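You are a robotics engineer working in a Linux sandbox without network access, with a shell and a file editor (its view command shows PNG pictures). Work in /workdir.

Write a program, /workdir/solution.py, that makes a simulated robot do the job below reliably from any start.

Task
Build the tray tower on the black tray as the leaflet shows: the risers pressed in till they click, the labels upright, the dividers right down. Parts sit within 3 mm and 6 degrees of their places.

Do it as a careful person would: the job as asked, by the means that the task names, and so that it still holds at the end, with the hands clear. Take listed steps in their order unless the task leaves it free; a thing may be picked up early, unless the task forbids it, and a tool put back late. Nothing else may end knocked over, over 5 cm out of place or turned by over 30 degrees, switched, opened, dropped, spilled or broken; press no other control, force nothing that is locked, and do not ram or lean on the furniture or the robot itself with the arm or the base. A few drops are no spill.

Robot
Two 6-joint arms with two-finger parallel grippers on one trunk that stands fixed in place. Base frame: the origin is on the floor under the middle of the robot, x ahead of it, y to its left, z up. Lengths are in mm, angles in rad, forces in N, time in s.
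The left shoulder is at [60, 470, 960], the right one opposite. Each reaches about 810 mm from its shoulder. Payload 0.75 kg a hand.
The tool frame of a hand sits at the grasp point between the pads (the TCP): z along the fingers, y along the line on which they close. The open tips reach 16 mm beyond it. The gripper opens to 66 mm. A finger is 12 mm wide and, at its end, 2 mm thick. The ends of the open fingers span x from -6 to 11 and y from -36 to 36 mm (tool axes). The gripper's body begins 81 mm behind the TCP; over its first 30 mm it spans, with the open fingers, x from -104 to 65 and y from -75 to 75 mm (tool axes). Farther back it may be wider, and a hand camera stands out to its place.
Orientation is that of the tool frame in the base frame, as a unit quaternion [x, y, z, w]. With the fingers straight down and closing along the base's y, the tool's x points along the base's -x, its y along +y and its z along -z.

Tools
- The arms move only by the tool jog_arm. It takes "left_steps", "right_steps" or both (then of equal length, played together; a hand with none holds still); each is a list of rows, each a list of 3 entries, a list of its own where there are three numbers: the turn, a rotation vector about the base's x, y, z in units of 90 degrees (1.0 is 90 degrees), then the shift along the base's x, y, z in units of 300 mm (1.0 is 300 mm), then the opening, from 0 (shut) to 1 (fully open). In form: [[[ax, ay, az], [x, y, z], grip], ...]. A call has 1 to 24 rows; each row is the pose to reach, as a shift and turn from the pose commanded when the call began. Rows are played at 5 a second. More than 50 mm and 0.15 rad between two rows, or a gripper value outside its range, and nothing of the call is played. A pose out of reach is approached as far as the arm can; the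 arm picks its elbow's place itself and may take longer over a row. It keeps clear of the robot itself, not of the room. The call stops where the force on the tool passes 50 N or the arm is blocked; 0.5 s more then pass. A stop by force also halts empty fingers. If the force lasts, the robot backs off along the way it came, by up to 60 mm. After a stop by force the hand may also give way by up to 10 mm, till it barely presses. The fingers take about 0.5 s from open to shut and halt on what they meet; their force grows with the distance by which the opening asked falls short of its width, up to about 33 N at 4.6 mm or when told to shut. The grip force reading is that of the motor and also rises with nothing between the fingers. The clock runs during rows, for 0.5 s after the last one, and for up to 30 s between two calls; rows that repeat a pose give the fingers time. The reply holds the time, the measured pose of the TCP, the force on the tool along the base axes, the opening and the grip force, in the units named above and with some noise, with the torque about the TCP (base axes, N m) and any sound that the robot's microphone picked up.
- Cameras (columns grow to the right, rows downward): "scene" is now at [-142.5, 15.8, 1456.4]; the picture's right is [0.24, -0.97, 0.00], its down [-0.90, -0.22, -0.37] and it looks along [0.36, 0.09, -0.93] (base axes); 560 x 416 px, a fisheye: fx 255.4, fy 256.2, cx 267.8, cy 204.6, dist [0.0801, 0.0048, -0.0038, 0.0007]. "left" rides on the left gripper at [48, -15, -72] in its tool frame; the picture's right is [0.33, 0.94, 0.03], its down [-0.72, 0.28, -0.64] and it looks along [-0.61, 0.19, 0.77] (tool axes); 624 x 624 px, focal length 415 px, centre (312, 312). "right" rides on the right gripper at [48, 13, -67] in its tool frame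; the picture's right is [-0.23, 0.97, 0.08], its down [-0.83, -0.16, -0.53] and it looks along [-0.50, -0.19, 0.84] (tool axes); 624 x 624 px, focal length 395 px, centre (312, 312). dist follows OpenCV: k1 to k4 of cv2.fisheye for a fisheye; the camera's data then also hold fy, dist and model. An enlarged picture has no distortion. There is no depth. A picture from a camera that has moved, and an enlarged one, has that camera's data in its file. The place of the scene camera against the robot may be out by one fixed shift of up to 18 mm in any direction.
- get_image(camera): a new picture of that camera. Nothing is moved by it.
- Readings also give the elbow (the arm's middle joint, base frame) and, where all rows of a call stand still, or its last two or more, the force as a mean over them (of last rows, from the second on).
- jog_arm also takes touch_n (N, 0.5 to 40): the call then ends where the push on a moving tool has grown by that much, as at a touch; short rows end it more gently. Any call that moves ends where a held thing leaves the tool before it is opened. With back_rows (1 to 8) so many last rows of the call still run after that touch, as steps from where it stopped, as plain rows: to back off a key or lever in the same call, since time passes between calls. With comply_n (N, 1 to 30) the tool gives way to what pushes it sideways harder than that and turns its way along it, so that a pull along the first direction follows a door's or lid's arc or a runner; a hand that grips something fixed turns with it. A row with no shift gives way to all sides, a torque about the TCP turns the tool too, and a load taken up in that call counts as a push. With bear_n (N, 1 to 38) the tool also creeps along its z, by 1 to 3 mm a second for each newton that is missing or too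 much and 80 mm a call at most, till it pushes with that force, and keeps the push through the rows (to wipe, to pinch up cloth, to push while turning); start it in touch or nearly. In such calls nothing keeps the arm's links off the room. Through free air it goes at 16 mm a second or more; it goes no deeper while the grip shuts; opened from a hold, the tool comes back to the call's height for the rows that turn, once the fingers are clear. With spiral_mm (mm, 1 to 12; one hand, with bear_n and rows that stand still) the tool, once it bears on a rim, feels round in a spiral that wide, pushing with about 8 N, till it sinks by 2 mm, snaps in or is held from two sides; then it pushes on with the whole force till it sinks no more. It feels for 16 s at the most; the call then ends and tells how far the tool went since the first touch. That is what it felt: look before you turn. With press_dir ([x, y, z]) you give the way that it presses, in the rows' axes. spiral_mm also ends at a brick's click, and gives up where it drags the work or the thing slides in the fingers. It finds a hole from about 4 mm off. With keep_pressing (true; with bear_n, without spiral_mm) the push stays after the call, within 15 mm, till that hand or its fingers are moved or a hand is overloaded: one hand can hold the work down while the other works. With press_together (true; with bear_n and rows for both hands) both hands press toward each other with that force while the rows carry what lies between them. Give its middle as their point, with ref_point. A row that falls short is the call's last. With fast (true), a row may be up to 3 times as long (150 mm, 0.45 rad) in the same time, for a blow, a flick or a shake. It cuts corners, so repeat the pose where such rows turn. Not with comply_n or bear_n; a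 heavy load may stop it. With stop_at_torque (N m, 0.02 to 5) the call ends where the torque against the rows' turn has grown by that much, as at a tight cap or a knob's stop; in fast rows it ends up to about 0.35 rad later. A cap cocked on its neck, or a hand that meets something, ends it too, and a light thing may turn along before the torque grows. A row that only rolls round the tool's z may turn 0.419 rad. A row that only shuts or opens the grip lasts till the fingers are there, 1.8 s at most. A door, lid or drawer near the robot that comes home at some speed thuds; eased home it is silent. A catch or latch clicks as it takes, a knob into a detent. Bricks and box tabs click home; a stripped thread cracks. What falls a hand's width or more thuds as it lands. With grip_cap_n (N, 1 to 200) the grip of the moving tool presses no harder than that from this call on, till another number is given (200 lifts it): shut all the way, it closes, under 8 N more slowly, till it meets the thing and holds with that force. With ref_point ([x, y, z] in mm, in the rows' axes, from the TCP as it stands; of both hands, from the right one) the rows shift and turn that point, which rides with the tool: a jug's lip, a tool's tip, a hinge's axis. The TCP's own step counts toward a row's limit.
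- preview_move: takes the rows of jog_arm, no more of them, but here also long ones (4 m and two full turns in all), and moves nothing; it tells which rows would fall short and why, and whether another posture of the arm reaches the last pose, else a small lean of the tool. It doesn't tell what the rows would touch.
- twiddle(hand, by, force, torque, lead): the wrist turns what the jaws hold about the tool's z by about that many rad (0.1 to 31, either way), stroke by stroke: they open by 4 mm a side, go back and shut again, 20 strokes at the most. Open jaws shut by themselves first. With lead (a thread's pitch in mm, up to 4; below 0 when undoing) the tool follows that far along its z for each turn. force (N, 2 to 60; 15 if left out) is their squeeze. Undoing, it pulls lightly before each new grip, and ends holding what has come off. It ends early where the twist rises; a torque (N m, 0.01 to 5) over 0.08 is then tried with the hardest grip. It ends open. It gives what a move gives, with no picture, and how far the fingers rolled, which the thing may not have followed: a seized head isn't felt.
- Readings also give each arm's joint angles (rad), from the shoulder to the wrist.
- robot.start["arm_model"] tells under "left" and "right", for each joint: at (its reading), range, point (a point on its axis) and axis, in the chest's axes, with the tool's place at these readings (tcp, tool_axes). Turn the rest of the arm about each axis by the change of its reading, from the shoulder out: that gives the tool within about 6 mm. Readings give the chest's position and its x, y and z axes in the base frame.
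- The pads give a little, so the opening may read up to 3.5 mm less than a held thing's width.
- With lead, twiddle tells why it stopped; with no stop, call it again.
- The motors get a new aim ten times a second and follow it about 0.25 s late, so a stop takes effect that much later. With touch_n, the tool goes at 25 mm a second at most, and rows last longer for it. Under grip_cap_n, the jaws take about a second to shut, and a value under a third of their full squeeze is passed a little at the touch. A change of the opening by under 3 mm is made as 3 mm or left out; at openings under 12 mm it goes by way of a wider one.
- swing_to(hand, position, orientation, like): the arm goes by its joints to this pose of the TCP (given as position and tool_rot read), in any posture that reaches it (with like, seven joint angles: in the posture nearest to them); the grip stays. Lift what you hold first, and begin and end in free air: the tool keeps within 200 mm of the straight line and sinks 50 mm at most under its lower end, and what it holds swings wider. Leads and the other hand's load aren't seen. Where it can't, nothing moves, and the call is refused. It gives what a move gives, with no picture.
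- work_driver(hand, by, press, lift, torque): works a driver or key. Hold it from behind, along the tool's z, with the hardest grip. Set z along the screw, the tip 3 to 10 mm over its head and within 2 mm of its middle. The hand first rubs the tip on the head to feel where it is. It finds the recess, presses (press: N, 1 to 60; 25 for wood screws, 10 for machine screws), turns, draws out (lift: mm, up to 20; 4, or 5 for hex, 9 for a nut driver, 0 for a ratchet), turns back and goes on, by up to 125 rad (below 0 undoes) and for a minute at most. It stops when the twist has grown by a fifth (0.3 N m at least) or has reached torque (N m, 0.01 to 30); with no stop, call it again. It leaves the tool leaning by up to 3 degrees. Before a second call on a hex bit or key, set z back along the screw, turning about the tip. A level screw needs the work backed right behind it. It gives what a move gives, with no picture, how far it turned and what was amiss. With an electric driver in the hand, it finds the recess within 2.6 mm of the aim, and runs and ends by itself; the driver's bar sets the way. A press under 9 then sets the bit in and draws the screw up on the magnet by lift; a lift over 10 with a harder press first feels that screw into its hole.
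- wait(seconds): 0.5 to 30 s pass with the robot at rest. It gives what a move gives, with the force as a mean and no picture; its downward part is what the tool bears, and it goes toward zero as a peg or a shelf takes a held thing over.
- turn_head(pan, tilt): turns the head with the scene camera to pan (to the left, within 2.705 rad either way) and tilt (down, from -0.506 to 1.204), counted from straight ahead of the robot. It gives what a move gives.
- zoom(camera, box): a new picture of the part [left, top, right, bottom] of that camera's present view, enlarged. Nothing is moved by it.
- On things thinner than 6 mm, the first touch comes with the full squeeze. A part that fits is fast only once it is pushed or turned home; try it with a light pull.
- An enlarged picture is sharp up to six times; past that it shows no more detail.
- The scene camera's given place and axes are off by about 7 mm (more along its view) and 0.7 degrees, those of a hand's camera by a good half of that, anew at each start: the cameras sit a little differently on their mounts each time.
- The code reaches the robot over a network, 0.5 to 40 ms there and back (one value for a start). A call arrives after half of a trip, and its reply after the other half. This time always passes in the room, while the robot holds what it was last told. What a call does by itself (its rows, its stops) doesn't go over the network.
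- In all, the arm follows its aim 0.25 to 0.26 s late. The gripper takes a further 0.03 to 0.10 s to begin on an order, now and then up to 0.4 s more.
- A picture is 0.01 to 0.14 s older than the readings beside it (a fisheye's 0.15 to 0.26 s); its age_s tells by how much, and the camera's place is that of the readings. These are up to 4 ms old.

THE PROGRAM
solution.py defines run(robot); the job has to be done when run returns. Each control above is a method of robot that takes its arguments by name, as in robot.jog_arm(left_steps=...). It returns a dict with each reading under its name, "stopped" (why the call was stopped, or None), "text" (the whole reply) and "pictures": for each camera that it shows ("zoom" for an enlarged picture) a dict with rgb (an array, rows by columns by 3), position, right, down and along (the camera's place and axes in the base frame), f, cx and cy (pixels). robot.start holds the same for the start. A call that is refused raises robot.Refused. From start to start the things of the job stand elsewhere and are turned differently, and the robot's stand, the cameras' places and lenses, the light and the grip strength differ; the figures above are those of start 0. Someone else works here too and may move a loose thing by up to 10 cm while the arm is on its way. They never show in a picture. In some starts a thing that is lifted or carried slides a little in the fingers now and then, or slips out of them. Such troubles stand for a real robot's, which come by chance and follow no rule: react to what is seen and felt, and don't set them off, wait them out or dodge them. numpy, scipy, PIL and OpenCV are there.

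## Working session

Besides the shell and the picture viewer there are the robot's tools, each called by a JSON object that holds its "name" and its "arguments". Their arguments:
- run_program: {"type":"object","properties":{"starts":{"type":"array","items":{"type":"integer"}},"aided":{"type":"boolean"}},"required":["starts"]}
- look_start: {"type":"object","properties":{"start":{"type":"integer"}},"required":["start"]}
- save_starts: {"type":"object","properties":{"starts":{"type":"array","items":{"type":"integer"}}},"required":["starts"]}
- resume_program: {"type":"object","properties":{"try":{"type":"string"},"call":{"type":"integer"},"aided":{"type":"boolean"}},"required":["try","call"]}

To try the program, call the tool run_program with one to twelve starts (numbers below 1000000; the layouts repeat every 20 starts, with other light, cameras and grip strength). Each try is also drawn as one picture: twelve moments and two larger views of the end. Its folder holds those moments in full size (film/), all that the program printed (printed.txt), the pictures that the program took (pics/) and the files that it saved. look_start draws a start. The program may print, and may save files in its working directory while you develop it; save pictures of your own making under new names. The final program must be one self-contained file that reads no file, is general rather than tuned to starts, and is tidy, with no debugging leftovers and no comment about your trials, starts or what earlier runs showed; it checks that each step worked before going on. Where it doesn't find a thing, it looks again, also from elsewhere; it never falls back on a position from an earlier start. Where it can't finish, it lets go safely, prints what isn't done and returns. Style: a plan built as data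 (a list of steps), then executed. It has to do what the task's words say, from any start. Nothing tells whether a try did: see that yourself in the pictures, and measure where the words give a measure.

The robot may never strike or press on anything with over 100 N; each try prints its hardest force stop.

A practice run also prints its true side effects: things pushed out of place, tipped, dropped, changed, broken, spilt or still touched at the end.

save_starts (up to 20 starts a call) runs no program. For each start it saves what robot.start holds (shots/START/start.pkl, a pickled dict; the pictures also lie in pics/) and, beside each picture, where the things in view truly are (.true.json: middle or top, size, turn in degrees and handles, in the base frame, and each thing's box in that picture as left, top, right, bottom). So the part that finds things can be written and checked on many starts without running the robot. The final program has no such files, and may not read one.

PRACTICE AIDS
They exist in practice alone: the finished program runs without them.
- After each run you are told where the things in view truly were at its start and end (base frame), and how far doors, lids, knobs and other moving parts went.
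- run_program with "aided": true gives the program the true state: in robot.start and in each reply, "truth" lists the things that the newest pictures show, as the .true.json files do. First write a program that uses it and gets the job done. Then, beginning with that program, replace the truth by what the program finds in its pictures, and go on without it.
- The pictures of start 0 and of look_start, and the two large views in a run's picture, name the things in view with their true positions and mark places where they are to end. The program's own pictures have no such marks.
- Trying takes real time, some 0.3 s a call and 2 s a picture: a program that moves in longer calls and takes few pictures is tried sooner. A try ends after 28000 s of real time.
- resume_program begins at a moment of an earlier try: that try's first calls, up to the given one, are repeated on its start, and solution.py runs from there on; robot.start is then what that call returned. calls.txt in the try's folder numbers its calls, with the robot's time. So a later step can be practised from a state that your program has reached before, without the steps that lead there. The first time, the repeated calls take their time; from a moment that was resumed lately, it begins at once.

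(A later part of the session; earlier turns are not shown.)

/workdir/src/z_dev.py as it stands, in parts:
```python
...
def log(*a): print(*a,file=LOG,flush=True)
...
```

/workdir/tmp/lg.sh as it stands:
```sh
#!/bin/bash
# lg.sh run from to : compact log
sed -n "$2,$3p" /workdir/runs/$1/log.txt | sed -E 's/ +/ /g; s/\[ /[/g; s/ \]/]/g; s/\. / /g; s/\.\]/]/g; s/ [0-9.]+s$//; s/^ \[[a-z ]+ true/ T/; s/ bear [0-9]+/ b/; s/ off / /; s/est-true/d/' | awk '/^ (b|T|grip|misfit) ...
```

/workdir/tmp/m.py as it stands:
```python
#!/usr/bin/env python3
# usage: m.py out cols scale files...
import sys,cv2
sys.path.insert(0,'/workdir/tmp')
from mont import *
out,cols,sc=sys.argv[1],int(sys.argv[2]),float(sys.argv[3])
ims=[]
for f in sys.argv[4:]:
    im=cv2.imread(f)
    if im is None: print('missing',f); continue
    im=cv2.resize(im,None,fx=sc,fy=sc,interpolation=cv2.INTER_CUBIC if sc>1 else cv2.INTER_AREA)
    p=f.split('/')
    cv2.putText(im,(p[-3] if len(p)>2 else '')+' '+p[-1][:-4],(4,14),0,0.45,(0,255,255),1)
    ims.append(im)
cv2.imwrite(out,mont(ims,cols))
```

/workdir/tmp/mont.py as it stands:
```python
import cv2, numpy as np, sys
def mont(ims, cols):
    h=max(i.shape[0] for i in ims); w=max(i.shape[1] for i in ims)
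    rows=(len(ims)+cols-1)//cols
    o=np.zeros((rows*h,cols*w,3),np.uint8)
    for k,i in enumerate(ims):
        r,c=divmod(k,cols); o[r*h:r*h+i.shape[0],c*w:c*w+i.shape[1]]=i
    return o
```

{"name": "run_program", "arguments": {"starts": [10,4,7,13], "aided": true}}

```text
start 10: the program ran to its end; ended at 214 s after 182 calls; force stops 0; side effects: none; picture: runs/014_start10/film.png
truly, at the start (base frame, mm): memo tray middle [457.0, 81.0, 768.0], turned -77.0 degrees; memo tray middle [461.0, -159.0, 768.0], turned 94.0 degrees; pen tray middle [421.0, 310.0, 764.0], turned 98.0 degrees; label plate middle [313.0, 499.0, 768.0], turned 79.0 degrees; label plate middle [353.0, 492.0, 768.0], turned 79.0 degrees; long divider middle [575.0, -283.0, 768.0], turned 14.0 degrees; short divider middle [581.0, -307.0, 768.0], turned 14.0 degrees; short divider middle [587.0, -330.0, 768.0], turned 14.0 degrees; short divider middle [593.0, -353.0, 768.0], turned 14.0 degrees; tray riser middle [422.0, 544.0, 794.0], turned 76.0 degrees; tray riser middle [460.0, 532.0, 794.0], turned -137.0 degrees; tray riser middle [499.0, 519.0, 794.0], turned 59.0 degrees; tray riser middle [537.0, 507.0, 794.0], turned 72.0 degrees; tray riser middle [410.0, 508.0, 794.0], turned 98.0 degrees; tray riser middle [448.0, 495.0, 794.0], turned 173.0 degrees; tray riser middle [487.0, 483.0, 794.0], turned 44.0 degrees
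truly, at the end (base frame, mm): memo tray middle [455.0, 84.0, 768.0], turned -79.0 degrees; memo tray middle [461.0, -159.0, 768.0], turned 94.0 degrees; pen tray middle [421.0, 310.0, 764.0], turned 98.0 degrees; label plate middle [341.0, 61.0, 766.0], turned -79.0 degrees; label plate middle [352.0, 492.0, 768.0], turned 79.0 degrees; long divider middle [575.0, -283.0, 768.0], turned 14.0 degrees; short divider middle [581.0, -307.0, 768.0], turned 14.0 degrees; short divider middle [587.0, -330.0, 768.0], turned 14.0 degrees; short divider middle [593.0, -353.0, 768.0], turned 14.0 degrees; tray riser middle [422.0, 545.0, 794.0], turned 76.0 degrees; tray riser middle [461.0, 532.0, 794.0], turned -136.0 degrees; tray riser middle [562.0, 8.0, 808.0], turned 114.0 degrees; tray riser middle [411.0, 508.0, 794.0], turned 98.0 degrees; tray riser middle [449.0, 496.0, 794.0], turned 173.0 degrees; leaflet middle [727.0, 117.0, 887.0], turned -79.0 degrees; divider holder middle [584.0, -318.0, 756.0], turned -76.0 degrees
the left arm was stopped: stopped in row 3 (left hand): the held thing left the tool; the commanded pose is now the measured one
[-1:] * rest)
    ~~~~~~~~~^^^^^^^^^^^^^^^^^^^^^^^^^^^^^
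  File "solution.py", line 1941, in _s
    q0,a0=self.angles.copy(),self.aim.copy(); _send(self,aims,**k)
                                              ~~~~~^^^^^^^^^^^^^^^
  File "solution.py", line 991, in send
    raise Trouble(f"the {part.name} has slipped out of the fingers")
<run_path>.Trouble: the riser has slipped out of the fingers

calls 182 real 244

start 4: the program ran to its end; ended at 1578 s after 1541 calls; force stops 0; side effects: tw divider2 is still touched; picture: runs/014_start4/film.png
truly, at the start (base frame, mm): memo tray middle [485.0, -164.0, 772.0], turned -103.0 degrees; memo tray middle [526.0, 77.0, 772.0], turned -104.0 degrees; pen tray middle [436.0, -397.0, 768.0], turned -103.0 degrees; label plate middle [486.0, 263.0, 772.0], turned 72.0 degrees; label plate middle [445.0, 276.0, 772.0], turned 72.0 degrees; long divider middle [396.0, -586.0, 772.0], turned -12.0 degrees; short divider middle [401.0, -561.0, 772.0], turned -12.0 degrees; short divider middle [406.0, -536.0, 772.0], turned -12.0 degrees; short divider middle [390.0, -611.0, 772.0], turned -12.0 degrees; tray riser middle [582.0, 308.0, 800.0], turned 173.0 degrees; tray riser middle [563.0, 272.0, 800.0], turned 62.0 degrees; tray riser middle [600.0, 252.0, 800.0], turned 124.0 degrees; tray riser middle [638.0, 232.0, 800.0], turned -83.0 degrees; oblong stamp middle [513.0, 575.0, 782.0], turned -113.0 degrees; round stamp middle [573.0, 598.0, 782.0], turned -136.0 degrees; round stamp middle [514.0, 514.0, 782.0], turned -88.0 degrees
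truly, at the end (base frame, mm): memo tray middle [482.0, -163.0, 772.0], turned -104.0 degrees; memo tray middle [482.0, -163.0, 865.0], turned -104.0 degrees; pen tray middle [484.0, -165.0, 955.0], turned -104.0 degrees; label plate middle [362.0, -133.0, 770.0], turned -103.0 degrees; label plate middle [361.0, -134.0, 862.0], turned -104.0 degrees; long divider middle [484.0, -165.0, 957.0], turned 166.0 degrees; short divider middle [426.0, -151.0, 956.0], turned 76.0 degrees; short divider middle [485.0, -165.0, 1002.0], turned 76.0 degrees; short divider middle [390.0, -611.0, 772.0], turned -12.0 degrees; tray riser middle [550.0, -284.0, 907.0], turned 100.0 degrees; tray riser middle [373.0, -241.0, 907.0], turned -90.0 degrees; tray riser middle [374.0, -240.0, 815.0], turned 172.0 degrees; tray riser middle [598.0, -88.0, 912.0], turned -37.0 degrees; tray riser middle [598.0, -87.0, 815.0], turned 178.0 degrees; tray riser middle [421.0, -44.0, 907.0], turned 61.0 degrees; leaflet middle [747.0, -239.0, 886.0], turned -102.0 degrees
the fingers have missed the riser
the short divider does not go into its seat
the short divider does not go into its seat
the short divider does not go into its seat
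the short divider does not go into its seat
 1981, in run
    try: _run(SPY[0])
         ~~~~^^^^^^^^
  File "solution.py", line 1889, in run
    builder.do(step)
    ~~~~~~~~~~^^^^^^
  File "solution.py", line 1960, in g
    try: return f(self,*a,**k)
                ~^^^^^^^^^^^^^
  File "solution.py", line 1882, in do
    raise Trouble(f"the {step.kind.name} could not be fitted")
<run_path>.Trouble: the short divider could not be fitted

calls 1541 real 2498

start 7: the program ran to its end; ended at 455 s after 350 calls; force stops 1, the hardest at 50 N; side effects: tw riser4 is still touched; picture: runs/014_start7/film.png
truly, at the start (base frame, mm): memo tray middle [533.0, -168.0, 772.0], turned -102.0 degrees; memo tray middle [468.0, -386.0, 772.0], turned 82.0 degrees; pen tray middle [545.0, 107.0, 768.0], turned 71.0 degrees; label plate middle [482.0, 308.0, 772.0], turned 100.0 degrees; label plate middle [521.0, 314.0, 772.0], turned 100.0 degrees; long divider middle [547.0, -542.0, 772.0], turned -15.0 degrees; short divider middle [540.0, -565.0, 772.0], turned -15.0 degrees; short divider middle [534.0, -588.0, 772.0], turned -15.0 degrees; short divider middle [528.0, -611.0, 772.0], turned -15.0 degrees; tray riser middle [597.0, 291.0, 797.0], turned -13.0 degrees; tray riser middle [636.0, 298.0, 797.0], turned -49.0 degrees; tray riser middle [675.0, 304.0, 797.0], turned -151.0 degrees; tray riser middle [715.0, 311.0, 797.0], turned -128.0 degrees; tray riser middle [603.0, 254.0, 797.0], turned 14.0 degrees; tray riser middle [642.0, 260.0, 797.0], turned -103.0 degrees; tray riser middle [681.0, 267.0, 797.0], turned 99.0 degrees
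truly, at the end (base frame, mm): memo tray middle [545.0, -157.0, 793.0], turned -101.0 degrees; memo tray middle [468.0, -386.0, 772.0], turned 82.0 degrees; pen tray middle [545.0, 107.0, 768.0], turned 71.0 degrees; label plate middle [432.0, -133.0, 782.0], turned -101.0 degrees; label plate middle [518.0, 316.0, 771.0], turned 100.0 degrees; long divider middle [547.0, -542.0, 772.0], turned -15.0 degrees; short divider middle [540.0, -565.0, 772.0], turned -15.0 degrees; short divider middle [534.0, -588.0, 772.0], turned -15.0 degrees; short divider middle [528.0, -611.0, 772.0], turned -15.0 degrees; tray riser middle [609.0, -271.0, 825.0], turned 128.0 degrees; tray riser middle [636.0, 297.0, 797.0], turned -49.0 degrees; tray riser middle [675.0, 304.0, 797.0], turned -150.0 degrees; tray riser middle [714.0, 310.0, 797.0], turned -128.0 degrees; tray riser middle [644.0, -89.0, 856.0], turned -108.0 degrees; tray riser middle [642.0, 260.0, 797.0], turned -103.0 degrees; tray riser middle [681.0, 267.0, 797.0], turned 99.0 degrees
the right arm was stopped: stopped in row 1 (right hand): the force on the tool passed its limit at 50 N (the readings are from after the stop); the commanded pose is now the measured one
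the riser or the black tray is not where it was thought to be
the riser or the black tray is not where it was thought to be
the riser or the black tray is not where it was thought to be
y", line 1981, in run
    try: _run(SPY[0])
         ~~~~^^^^^^^^
  File "solution.py", line 1889, in run
    builder.do(step)
    ~~~~~~~~~~^^^^^^
  File "solution.py", line 1960, in g
    try: return f(self,*a,**k)
                ~^^^^^^^^^^^^^
  File "solution.py", line 1882, in do
    raise Trouble(f"the {step.kind.name} could not be fitted")
<run_path>.Trouble: the riser could not be fitted

calls 350 real 532

start 13: the program ran to its end; ended at 362 s after 329 calls; force stops 1, the hardest at 50 N; side effects: tw riser6 is still touched; picture: runs/014_start13/film.png
truly, at the start (base frame, mm): memo tray middle [449.0, -43.0, 774.0], turned -94.0 degrees; memo tray middle [461.0, 207.0, 774.0], turned -105.0 degrees; pen tray middle [387.0, -298.0, 770.0], turned -94.0 degrees; label plate middle [478.0, 398.0, 774.0], turned 67.0 degrees; label plate middle [516.0, 382.0, 774.0], turned 67.0 degrees; long divider middle [353.0, -434.0, 774.0], turned 3.0 degrees; short divider middle [354.0, -459.0, 774.0], turned 3.0 degrees; short divider middle [355.0, -484.0, 774.0], turned 3.0 degrees; short divider middle [356.0, -508.0, 774.0], turned 3.0 degrees; tray riser middle [595.0, 385.0, 800.0], turned 89.0 degrees; tray riser middle [636.0, 384.0, 800.0], turned 89.0 degrees; tray riser middle [677.0, 384.0, 800.0], turned 162.0 degrees; tray riser middle [719.0, 384.0, 800.0], turned 89.0 degrees; tray riser middle [594.0, 345.0, 800.0], turned -11.0 degrees; tray riser middle [636.0, 345.0, 800.0], turned 89.0 degrees; tray riser middle [677.0, 345.0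, 800.0], turned -11.0 degrees
truly, at the end (base frame, mm): memo tray middle [464.0, -28.0, 799.0], turned -95.0 degrees; memo tray middle [461.0, 207.0, 774.0], turned -105.0 degrees; pen tray middle [387.0, -298.0, 770.0], turned -94.0 degrees; label plate middle [344.0, -15.0, 787.0], turned -95.0 degrees; label plate middle [516.0, 382.0, 774.0], turned 68.0 degrees; long divider middle [353.0, -434.0, 774.0], turned 3.0 degrees; short divider middle [354.0, -459.0, 774.0], turned 3.0 degrees; short divider middle [355.0, -484.0, 774.0], turned 3.0 degrees; short divider middle [356.0, -508.0, 774.0], turned 3.0 degrees; tray riser middle [594.0, 385.0, 800.0], turned 89.0 degrees; tray riser middle [635.0, 385.0, 800.0], turned 89.0 degrees; tray riser middle [593.0, 346.0, 800.0], turned -12.0 degrees; tray riser middle [542.0, -139.0, 830.0], turned -127.0 degrees; tray riser middle [560.0, 53.0, 864.0], turned -61.0 degrees; leaflet middle [706.0, -96.0, 890.0], turned -100.0 degrees; riser holder middle [656.0, 365.0, 767.0], turned -91.0 degrees
the green label does not go into its seat
the left arm was stopped: stopped in row 3 (left hand): the force on the tool passed its limit at 50 N (the readings are from after the stop); the commanded pose is now the measured one
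the riser or the black tray is not where it was thought to be
the riser or the black tray is not where it was thought to be
the riser or the black tray is not where it was thought to be
y", line 1981, in run
    try: _run(SPY[0])
         ~~~~^^^^^^^^
  File "solution.py", line 1889, in run
    builder.do(step)
    ~~~~~~~~~~^^^^^^
  File "solution.py", line 1960, in g
    try: return f(self,*a,**k)
                ~^^^^^^^^^^^^^
  File "solution.py", line 1882, in do
    raise Trouble(f"the {step.kind.name} could not be fitted")
<run_path>.Trouble: the riser could not be fitted

calls 329 real 432
```

```bash
cd /workdir; cat > tmp/pr.sh <<'E'
#!/bin/bash
# pr.sh run k before after : log round the k-th PRINT
n=$(grep -n "^PRINT" /workdir/runs/$1/log.txt | sed -n "$2p" | cut -d: -f1); /workdir/tmp/lg.sh $1 $((n>$3?n-$3:1)) $((n+${4:-0})); echo
E
chmod +x tmp/pr.sh; tmp/pr.sh 014_start10 1 10 3; tmp/pr.sh 014_start7 1 22; tmp/pr.sh 014_start13 2 22; tmp/pr.sh 014_start13 1 34
```

```text
 b 2N [-0.5 -0.8 2.3] F6.4 ; b 5N [-0.9 -0.3 1.9] F9.7 ; b 8N [-1.8 0.6 1.2] F10 ; b 12N [-1.7 0.5 1] F18 ; b 16N [-2.4 1.1 0.8] F15.7 ; b 21N [-3 1.7 0.4] F22.4 ; b 26N [-3.7 2.2 0.1] F26.4 ; b 31N [-5 3.6 -0.4] F32.4 ;
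 ! 181 208.9 jog_arm stopped in row 3 (left hand): the held thing left the tool; the commanded pose is now the measured one ['heard: snap', 'stopped in row 3 (left hand): the held thing left the tool; the commanded pose is now the measured one'] b 38N [-29.2 30.3 -84.8] F2.9 CLICK;
PRINT 181 the left arm was stopped: stopped in row 3 (left hand): the held thing left the tool; the commanded pose is now the measured one
> 181 208.9 r241 recover
Traceback (most recent call last):
 File "solution.py", line 1875, in do
 T [639 -92 815] yaw -103.0 tilt 2 d [-5.3 -8 1.9] lean 1.5]; misfit [0.1 0.3 3.8] rise 4.0 lean 1.5;
> 300 414.3 r460 press_home riser
 L053 304 |x|=1.3 ris:403/0.87 T [639 -92 815] yaw -103.0 tilt 2 d [-5.2 -7.9 2] lean 1.4];
 L054 307 |x|=0.7 ris:637/0.94 T [639 -92 815] yaw -103.0 tilt 2 d [-5.2 -7.8 2.1] lean 1.0]; grip 0 w 6.0 29.2;
> 312 429.1 r472 push_in right b 0N [0.4 -1 2.9] F3.8 ; b 2N [-0.2 -1.2 2.7] F4.9 ; b 5N [-0.4 -1.1 2.5] F9.1 ; b 8N [-0.8 -1.5 2.2] F13.7 ; b 12N [-1.7 -1.8 1.2] F14.8 ; b 12N [-1.4 -1.7 1] F17.5 ; b 16N [-1.2 -1.7 1.3] F21.2 ; b 21N [-1.7 -2.3 0.9] F22.8 ; b 26N [-1.8 -2.3 0.5] F27.2 ; b 31N [-2.5 -2.9 0.1] F32 ; b 38N [-4.1 -3.8 -0.1] F38.1 ; b 38N [-4.6 -4 -0] F37.2 ;
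 ! 325 442.3 jog_arm stopped in row 1 (right hand): the force on the tool passed its limit at 50 N (the readings are from after the stop); the commanded pose is now the measured one ['stopped in row 1 (right hand): the force on the tool passed its limit at 50 N (the readings are from after the stop); the commanded pose is now the measured one']
PRINT 325 the right arm was stopped: stopped in row 1 (right hand): the force on the tool passed its limit at 50 N (the readings are from after the stop); the commanded pose is now the measured one
 b 13N [-1.5 1.8 3.2] F17.9 ; grip 26.1 w 25.9 0.1;
 L045 284 |x|=1.3 ris:574/0.95 bla:1104/0.93 T [550 52 819] yaw -62.0 tilt 2 d [-9.2 0.2 1.8] lean 1.7]; misfit [-0 0.1 4.2] rise 4.4 lean 1.7;
> 284 330.6 r377 press_home riser
 L046 287 |x|=0.6 ris:462/0.93 T [550 52 819] yaw -62.0 tilt 2 d [-9.1 0.1 1.7] lean 2.2];
 L047 290 |x|=0.3 ris:577/0.96 T [550 52 819] yaw -62.0 tilt 2 d [-9.2 0.1 1.8] lean 2.2]; grip 0 w 6.5 32.2;
> 295 340.2 r386 push_in left b 0N [-0.5 3.1 0.9] F1.5 ; b 2N [-0.4 2.9 0.9] F4.1 ; b 5N [-0.8 2.5 0.9] F6 ; b 8N [-0.8 2 0.8] F11.9 ; b 12N [-0.6 1.8 0.6] F16 ; b 16N [-0.9 1.7 0.6] F18 ; b 21N [-3.1 1.2 -0.6] F22.7 ; b 20N [-2.8 1.2 -0.9] F24 ;
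 ! 304 349.4 jog_arm stopped in row 3 (left hand): the force on the tool passed its limit at 50 N (the readings are from after the stop); the commanded pose is now the measured one ['heard: snap', 'stopped in row 3 (left hand): the force on the tool passed its limit at 50 N (the readings are from after the stop); the commanded pose is now the measured one'] b 26N [-2.3 3.7 -4.5] F4.7 CLICK;
PRINT 304 the left arm was stopped: stopped in row 3 (left hand): the force on the tool passed its limit at 50 N (the readings are from after the stop); the commanded pose is now the measured one
 T [333 -29 789] yaw -95.0 tilt 4 d [-8.3 -1.1 2.1] lean 3.7]; misfit [4.7 3.5 17.6] rise 19.6 lean 3.7;
 L019 101 |x|=1.0 gre:650/0.83 bla:1867/0.92 T [330 -28 791] yaw -94.0 tilt 7 d [-7.9 -1.4 2.8] lean 7.7]; b 0N [-1 0.9 3.7] F0.6 ; b 0N [-0.2 1.4 0.3] F3.8 ; b 0N [1.9 1.1 8] F6.2 ; b 2N [1.9 0.9 8.1] F6.5 ; b 4N [1.8 0.8 8.1] F8.4 ;
 L020 113 |x|=2.9 gre:535/0.87 bla:1566/0.92 T [331 -30 787] yaw -94.0 tilt 1 d [-8.8 -0.7 2.7] lean 0.7]; misfit [2 0 16.1] rise 16.3 lean 0.7;
 L021 117 |x|=1.1 gre:649/0.91 bla:1911/0.93 T [330 -28 794] yaw -95.0 tilt 7 d [-8.5 -1.3 3.3] lean 8.0]; b 0N [-0.8 -0 4.8] F3.4 ; b 0N [-0.3 0 -0.1] F3 ; b 0N [1.8 0.4 8.2] F9.2 ; b 2N [1.7 0.3 8.2] F9.7 ; b 4N [1.5 0.5 7.9] F11.9 ;
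 L022 129 |x|=3.7 gre:573/0.80 bla:1586/0.90 T [330 -28 787] yaw -94.0 tilt 0 d [-8.7 -1.2 3.2] lean 1.1]; misfit [1 -0.9 16.7] rise 17.3 lean 1.1;
 L023 133 |x|=0.8 gre:642/0.81 bla:1920/0.93 T [329 -27 795] yaw -95.0 tilt 7 d [-8.2 -0.2 2.9] lean 7.7]; b 0N [1 -0.2 7.9] F3.4 ; b 1N [1 -0.4 6.1] F3.2 ; b 1N [-0.1 1.1 1.7] F2.3 ; b 1N [-0.6 1.3 -0.4] F3.7 ; b 0N [1 -1.3 8.5] F6.1 ; b 2N [0.9 -1.4 8.4] F7.3 ; b 4N [0.7 -1.3 8.4] F10.9 ;
 L024 147 |x|=1.3 gre:588/0.82 bla:1595/0.91 T [330 -28 787] yaw -95.0 tilt 0 d [-8.9 -0.3 3.7] lean 0.6]; misfit [0.4 -0.4 17.1] rise 17.2 lean 0.6;
PRINT 148 the green label does not go into its seat
```

```bash
cd /workdir; tmp/pr.sh 014_start4 2 38; n=$(grep -n "^PRINT" runs/014_start4/log.txt | sed -n 2p | cut -d: -f1); L=$(sed -n "$((n-3)),${n}p" runs/014_start4/log.txt | grep -o "L[0-9][0-9][0-9]" | tail -1); P=$(printf "L%03d" $((10#${L:1}-1))); python tmp/m.py tmp/o.png 1 0.7 runs/014_start4/$P*.jpg runs/014_start4/$L*.jpg runs/014_start13/L022*.jpg
```

```text
 b 2N [-1.8 0.1 7.6] F-3.2 ; b 4N [-1.5 0.4 7.6] F-3.1 ;
 L187 1218 |x|=2.7 sho:1790/0.95 pen:5112/0.84 T [482 -165 984] yaw 77.0 tilt 2 d [-1.7 2.9 3] lean 1.9]; misfit [-2.1 0.1 28.7] rise 30.7 lean 1.9;
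 L188 1222 |x|=2.5 sho:1804/0.93 pen:4750/0.85 T [485 -164 991] yaw 76.0 tilt 3 d [-1.2 2.8 2.4] lean 3.2]; b 0N [-0.6 0.1 5] F0.2 ; b 0N [-0.4 0.4 1.2] F3.4 ; b 1N [-0.4 0.3 -1.8] F3 ; b 0N [-2.6 -1.6 11.2] F-4.4 ; b 2N [-1.3 -1.5 10.2] F-5.2 ; b 4N [-0.5 -0.9 8.4] F-4 ;
 L189 1234 |x|=2.9 sho:1836/0.96 pen:5158/0.85 WIDE T [483 -166 986] yaw 76.0 tilt 1 d [-0.8 2.2 2.4] lean 1.5]; misfit [-1.1 -1.7 30.4] rise 30.4 lean 1.5;
 L190 1238 |x|=2.7 sho:1810/0.93 pen:4849/0.84 T [486 -166 991] yaw 76.0 tilt 4 d [-1.6 2.4 2.8] lean 3.5]; b 0N [-1.4 1.9 5.7] F5.3 ; b 0N [-1.4 3 3.4] F7.4 ; b 2N [-1.7 2.8 3.4] F5.5 ; b 4N [-1.8 2.7 3.4] F6.5 ; b 0N [-4.5 -3 10.6] F-4.6 ; b 2N [-2.2 -1.9 10.7] F-3.3 ; b 4N [-0.7 -0.8 10.9] F-1.5 ;
 L191 1253 |x|=2.7 sho:1830/0.95 pen:5248/0.87 WIDE T [481 -168 987] yaw 78.0 tilt 3 d [-1.3 3.2 2.4] lean 2.5]; misfit [-5.5 -2.8 31.4] rise 37.2 lean 2.5;
 L192 1257 |x|=1.8 sho:1788/0.92 pen:4965/0.85 T [490 -169 990] yaw 75.0 tilt 3 d [-1.5 2.7 2.4] lean 3.2]; b 0N [0.5 -0 3.3] F2.7 ; b 0N [-0.4 -0.6 -2.8] F-1.9 ; b 0N [-2.7 -0 9.5] F-5.3 ; b 2N [-2.3 -0.1 9.1] F-4.5 ; b 4N [-1.9 -0.2 8.5] F-1.3 ;
 L193 1268 |x|=3.1 sho:1779/0.93 pen:5197/0.85 T [484 -167 985] yaw 76.0 tilt 2 d [-1.6 2.6 2.1] lean 2.7]; misfit [-0.8 -0.9 29] rise 31.1 lean 2.7;
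PRINT 1269 the short divider does not go into its seat
```

View /workdir/tmp/o.png

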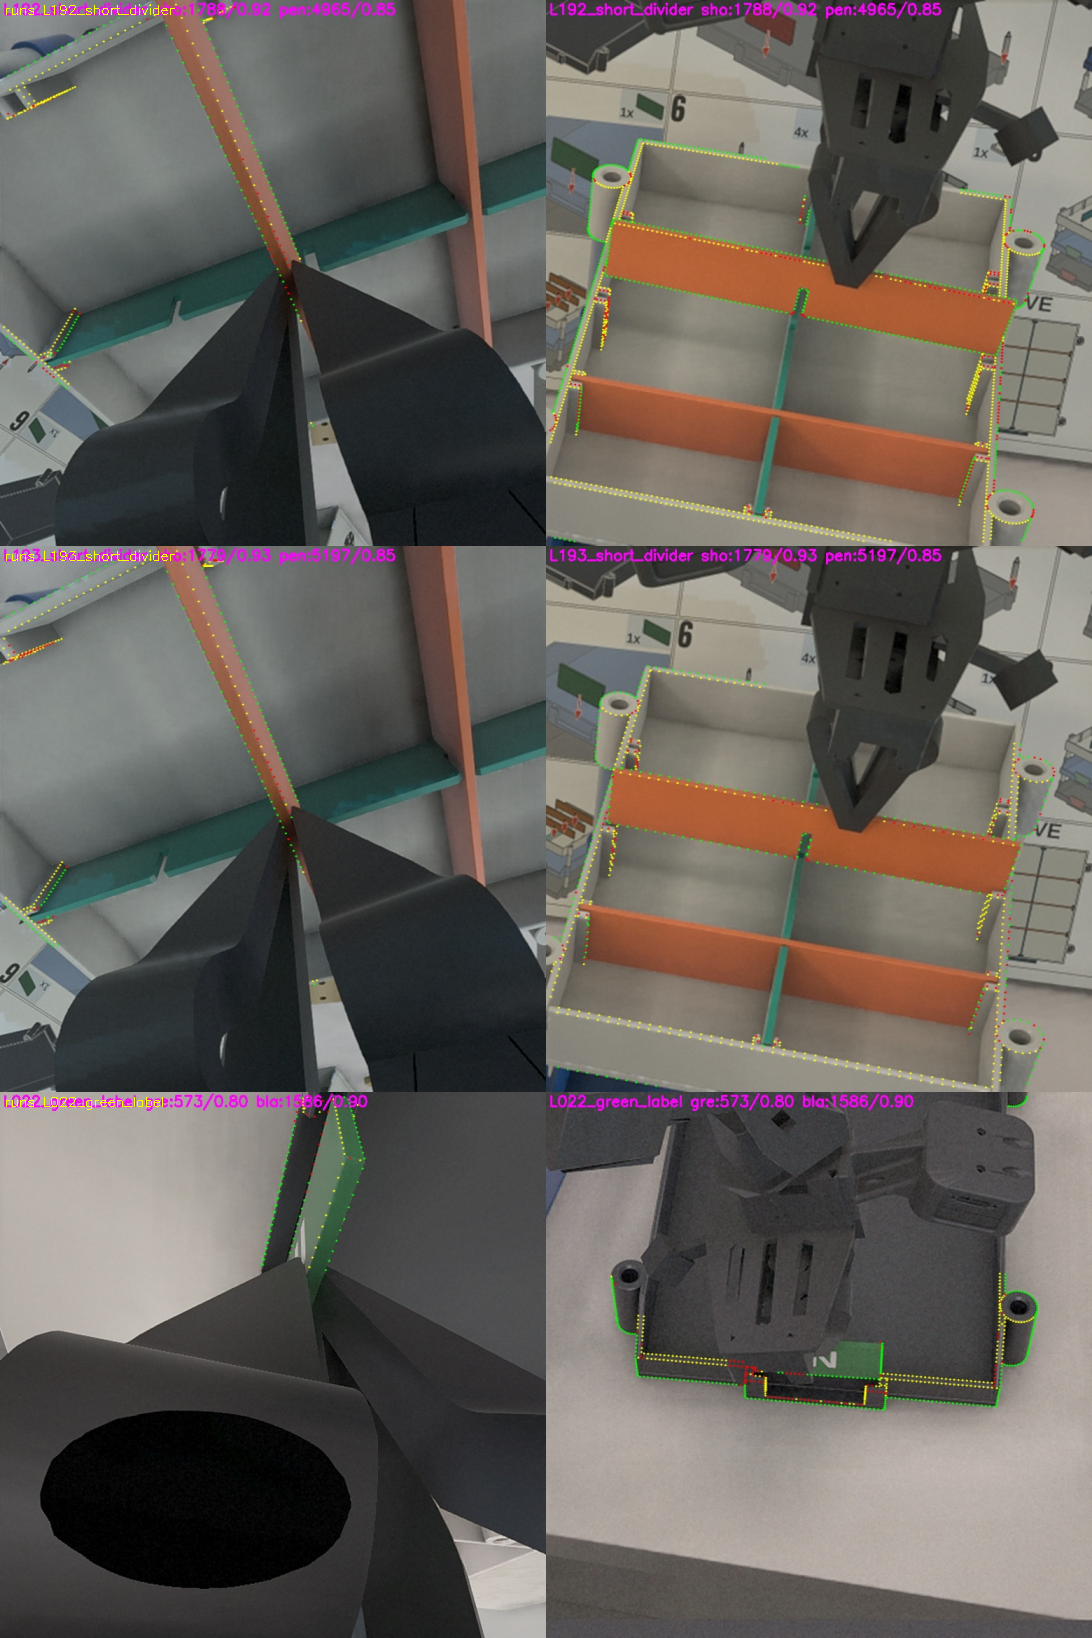

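```bash
cd /workdir && wc -l src/*.py && cat build.sh && ls runs | tail -8
```

```text
   194 src/a_geom.py
   125 src/b_shapes.py
    78 src/base0.py
   290 src/c_vision.py
    60 src/d_kin.py
   226 src/e_world.py
   218 src/f_arm.py
   104 src/g_kit.py
   214 src/h_bench.py
   207 src/i_plan.py
   164 src/j_work.py
    89 src/k_job.py
    93 src/z_dev.py
  2062 total
#!/bin/bash
# usage: build.sh [extra files...]   (no args = final build)
cd /workdir; cat src/[a-y]_*.py "$@" > solution.py; python -m py_compile solution.py && wc -l solution.py
012_start1
012_start14
013_start10
013_start15
014_start10
014_start13
014_start4
014_start7
```

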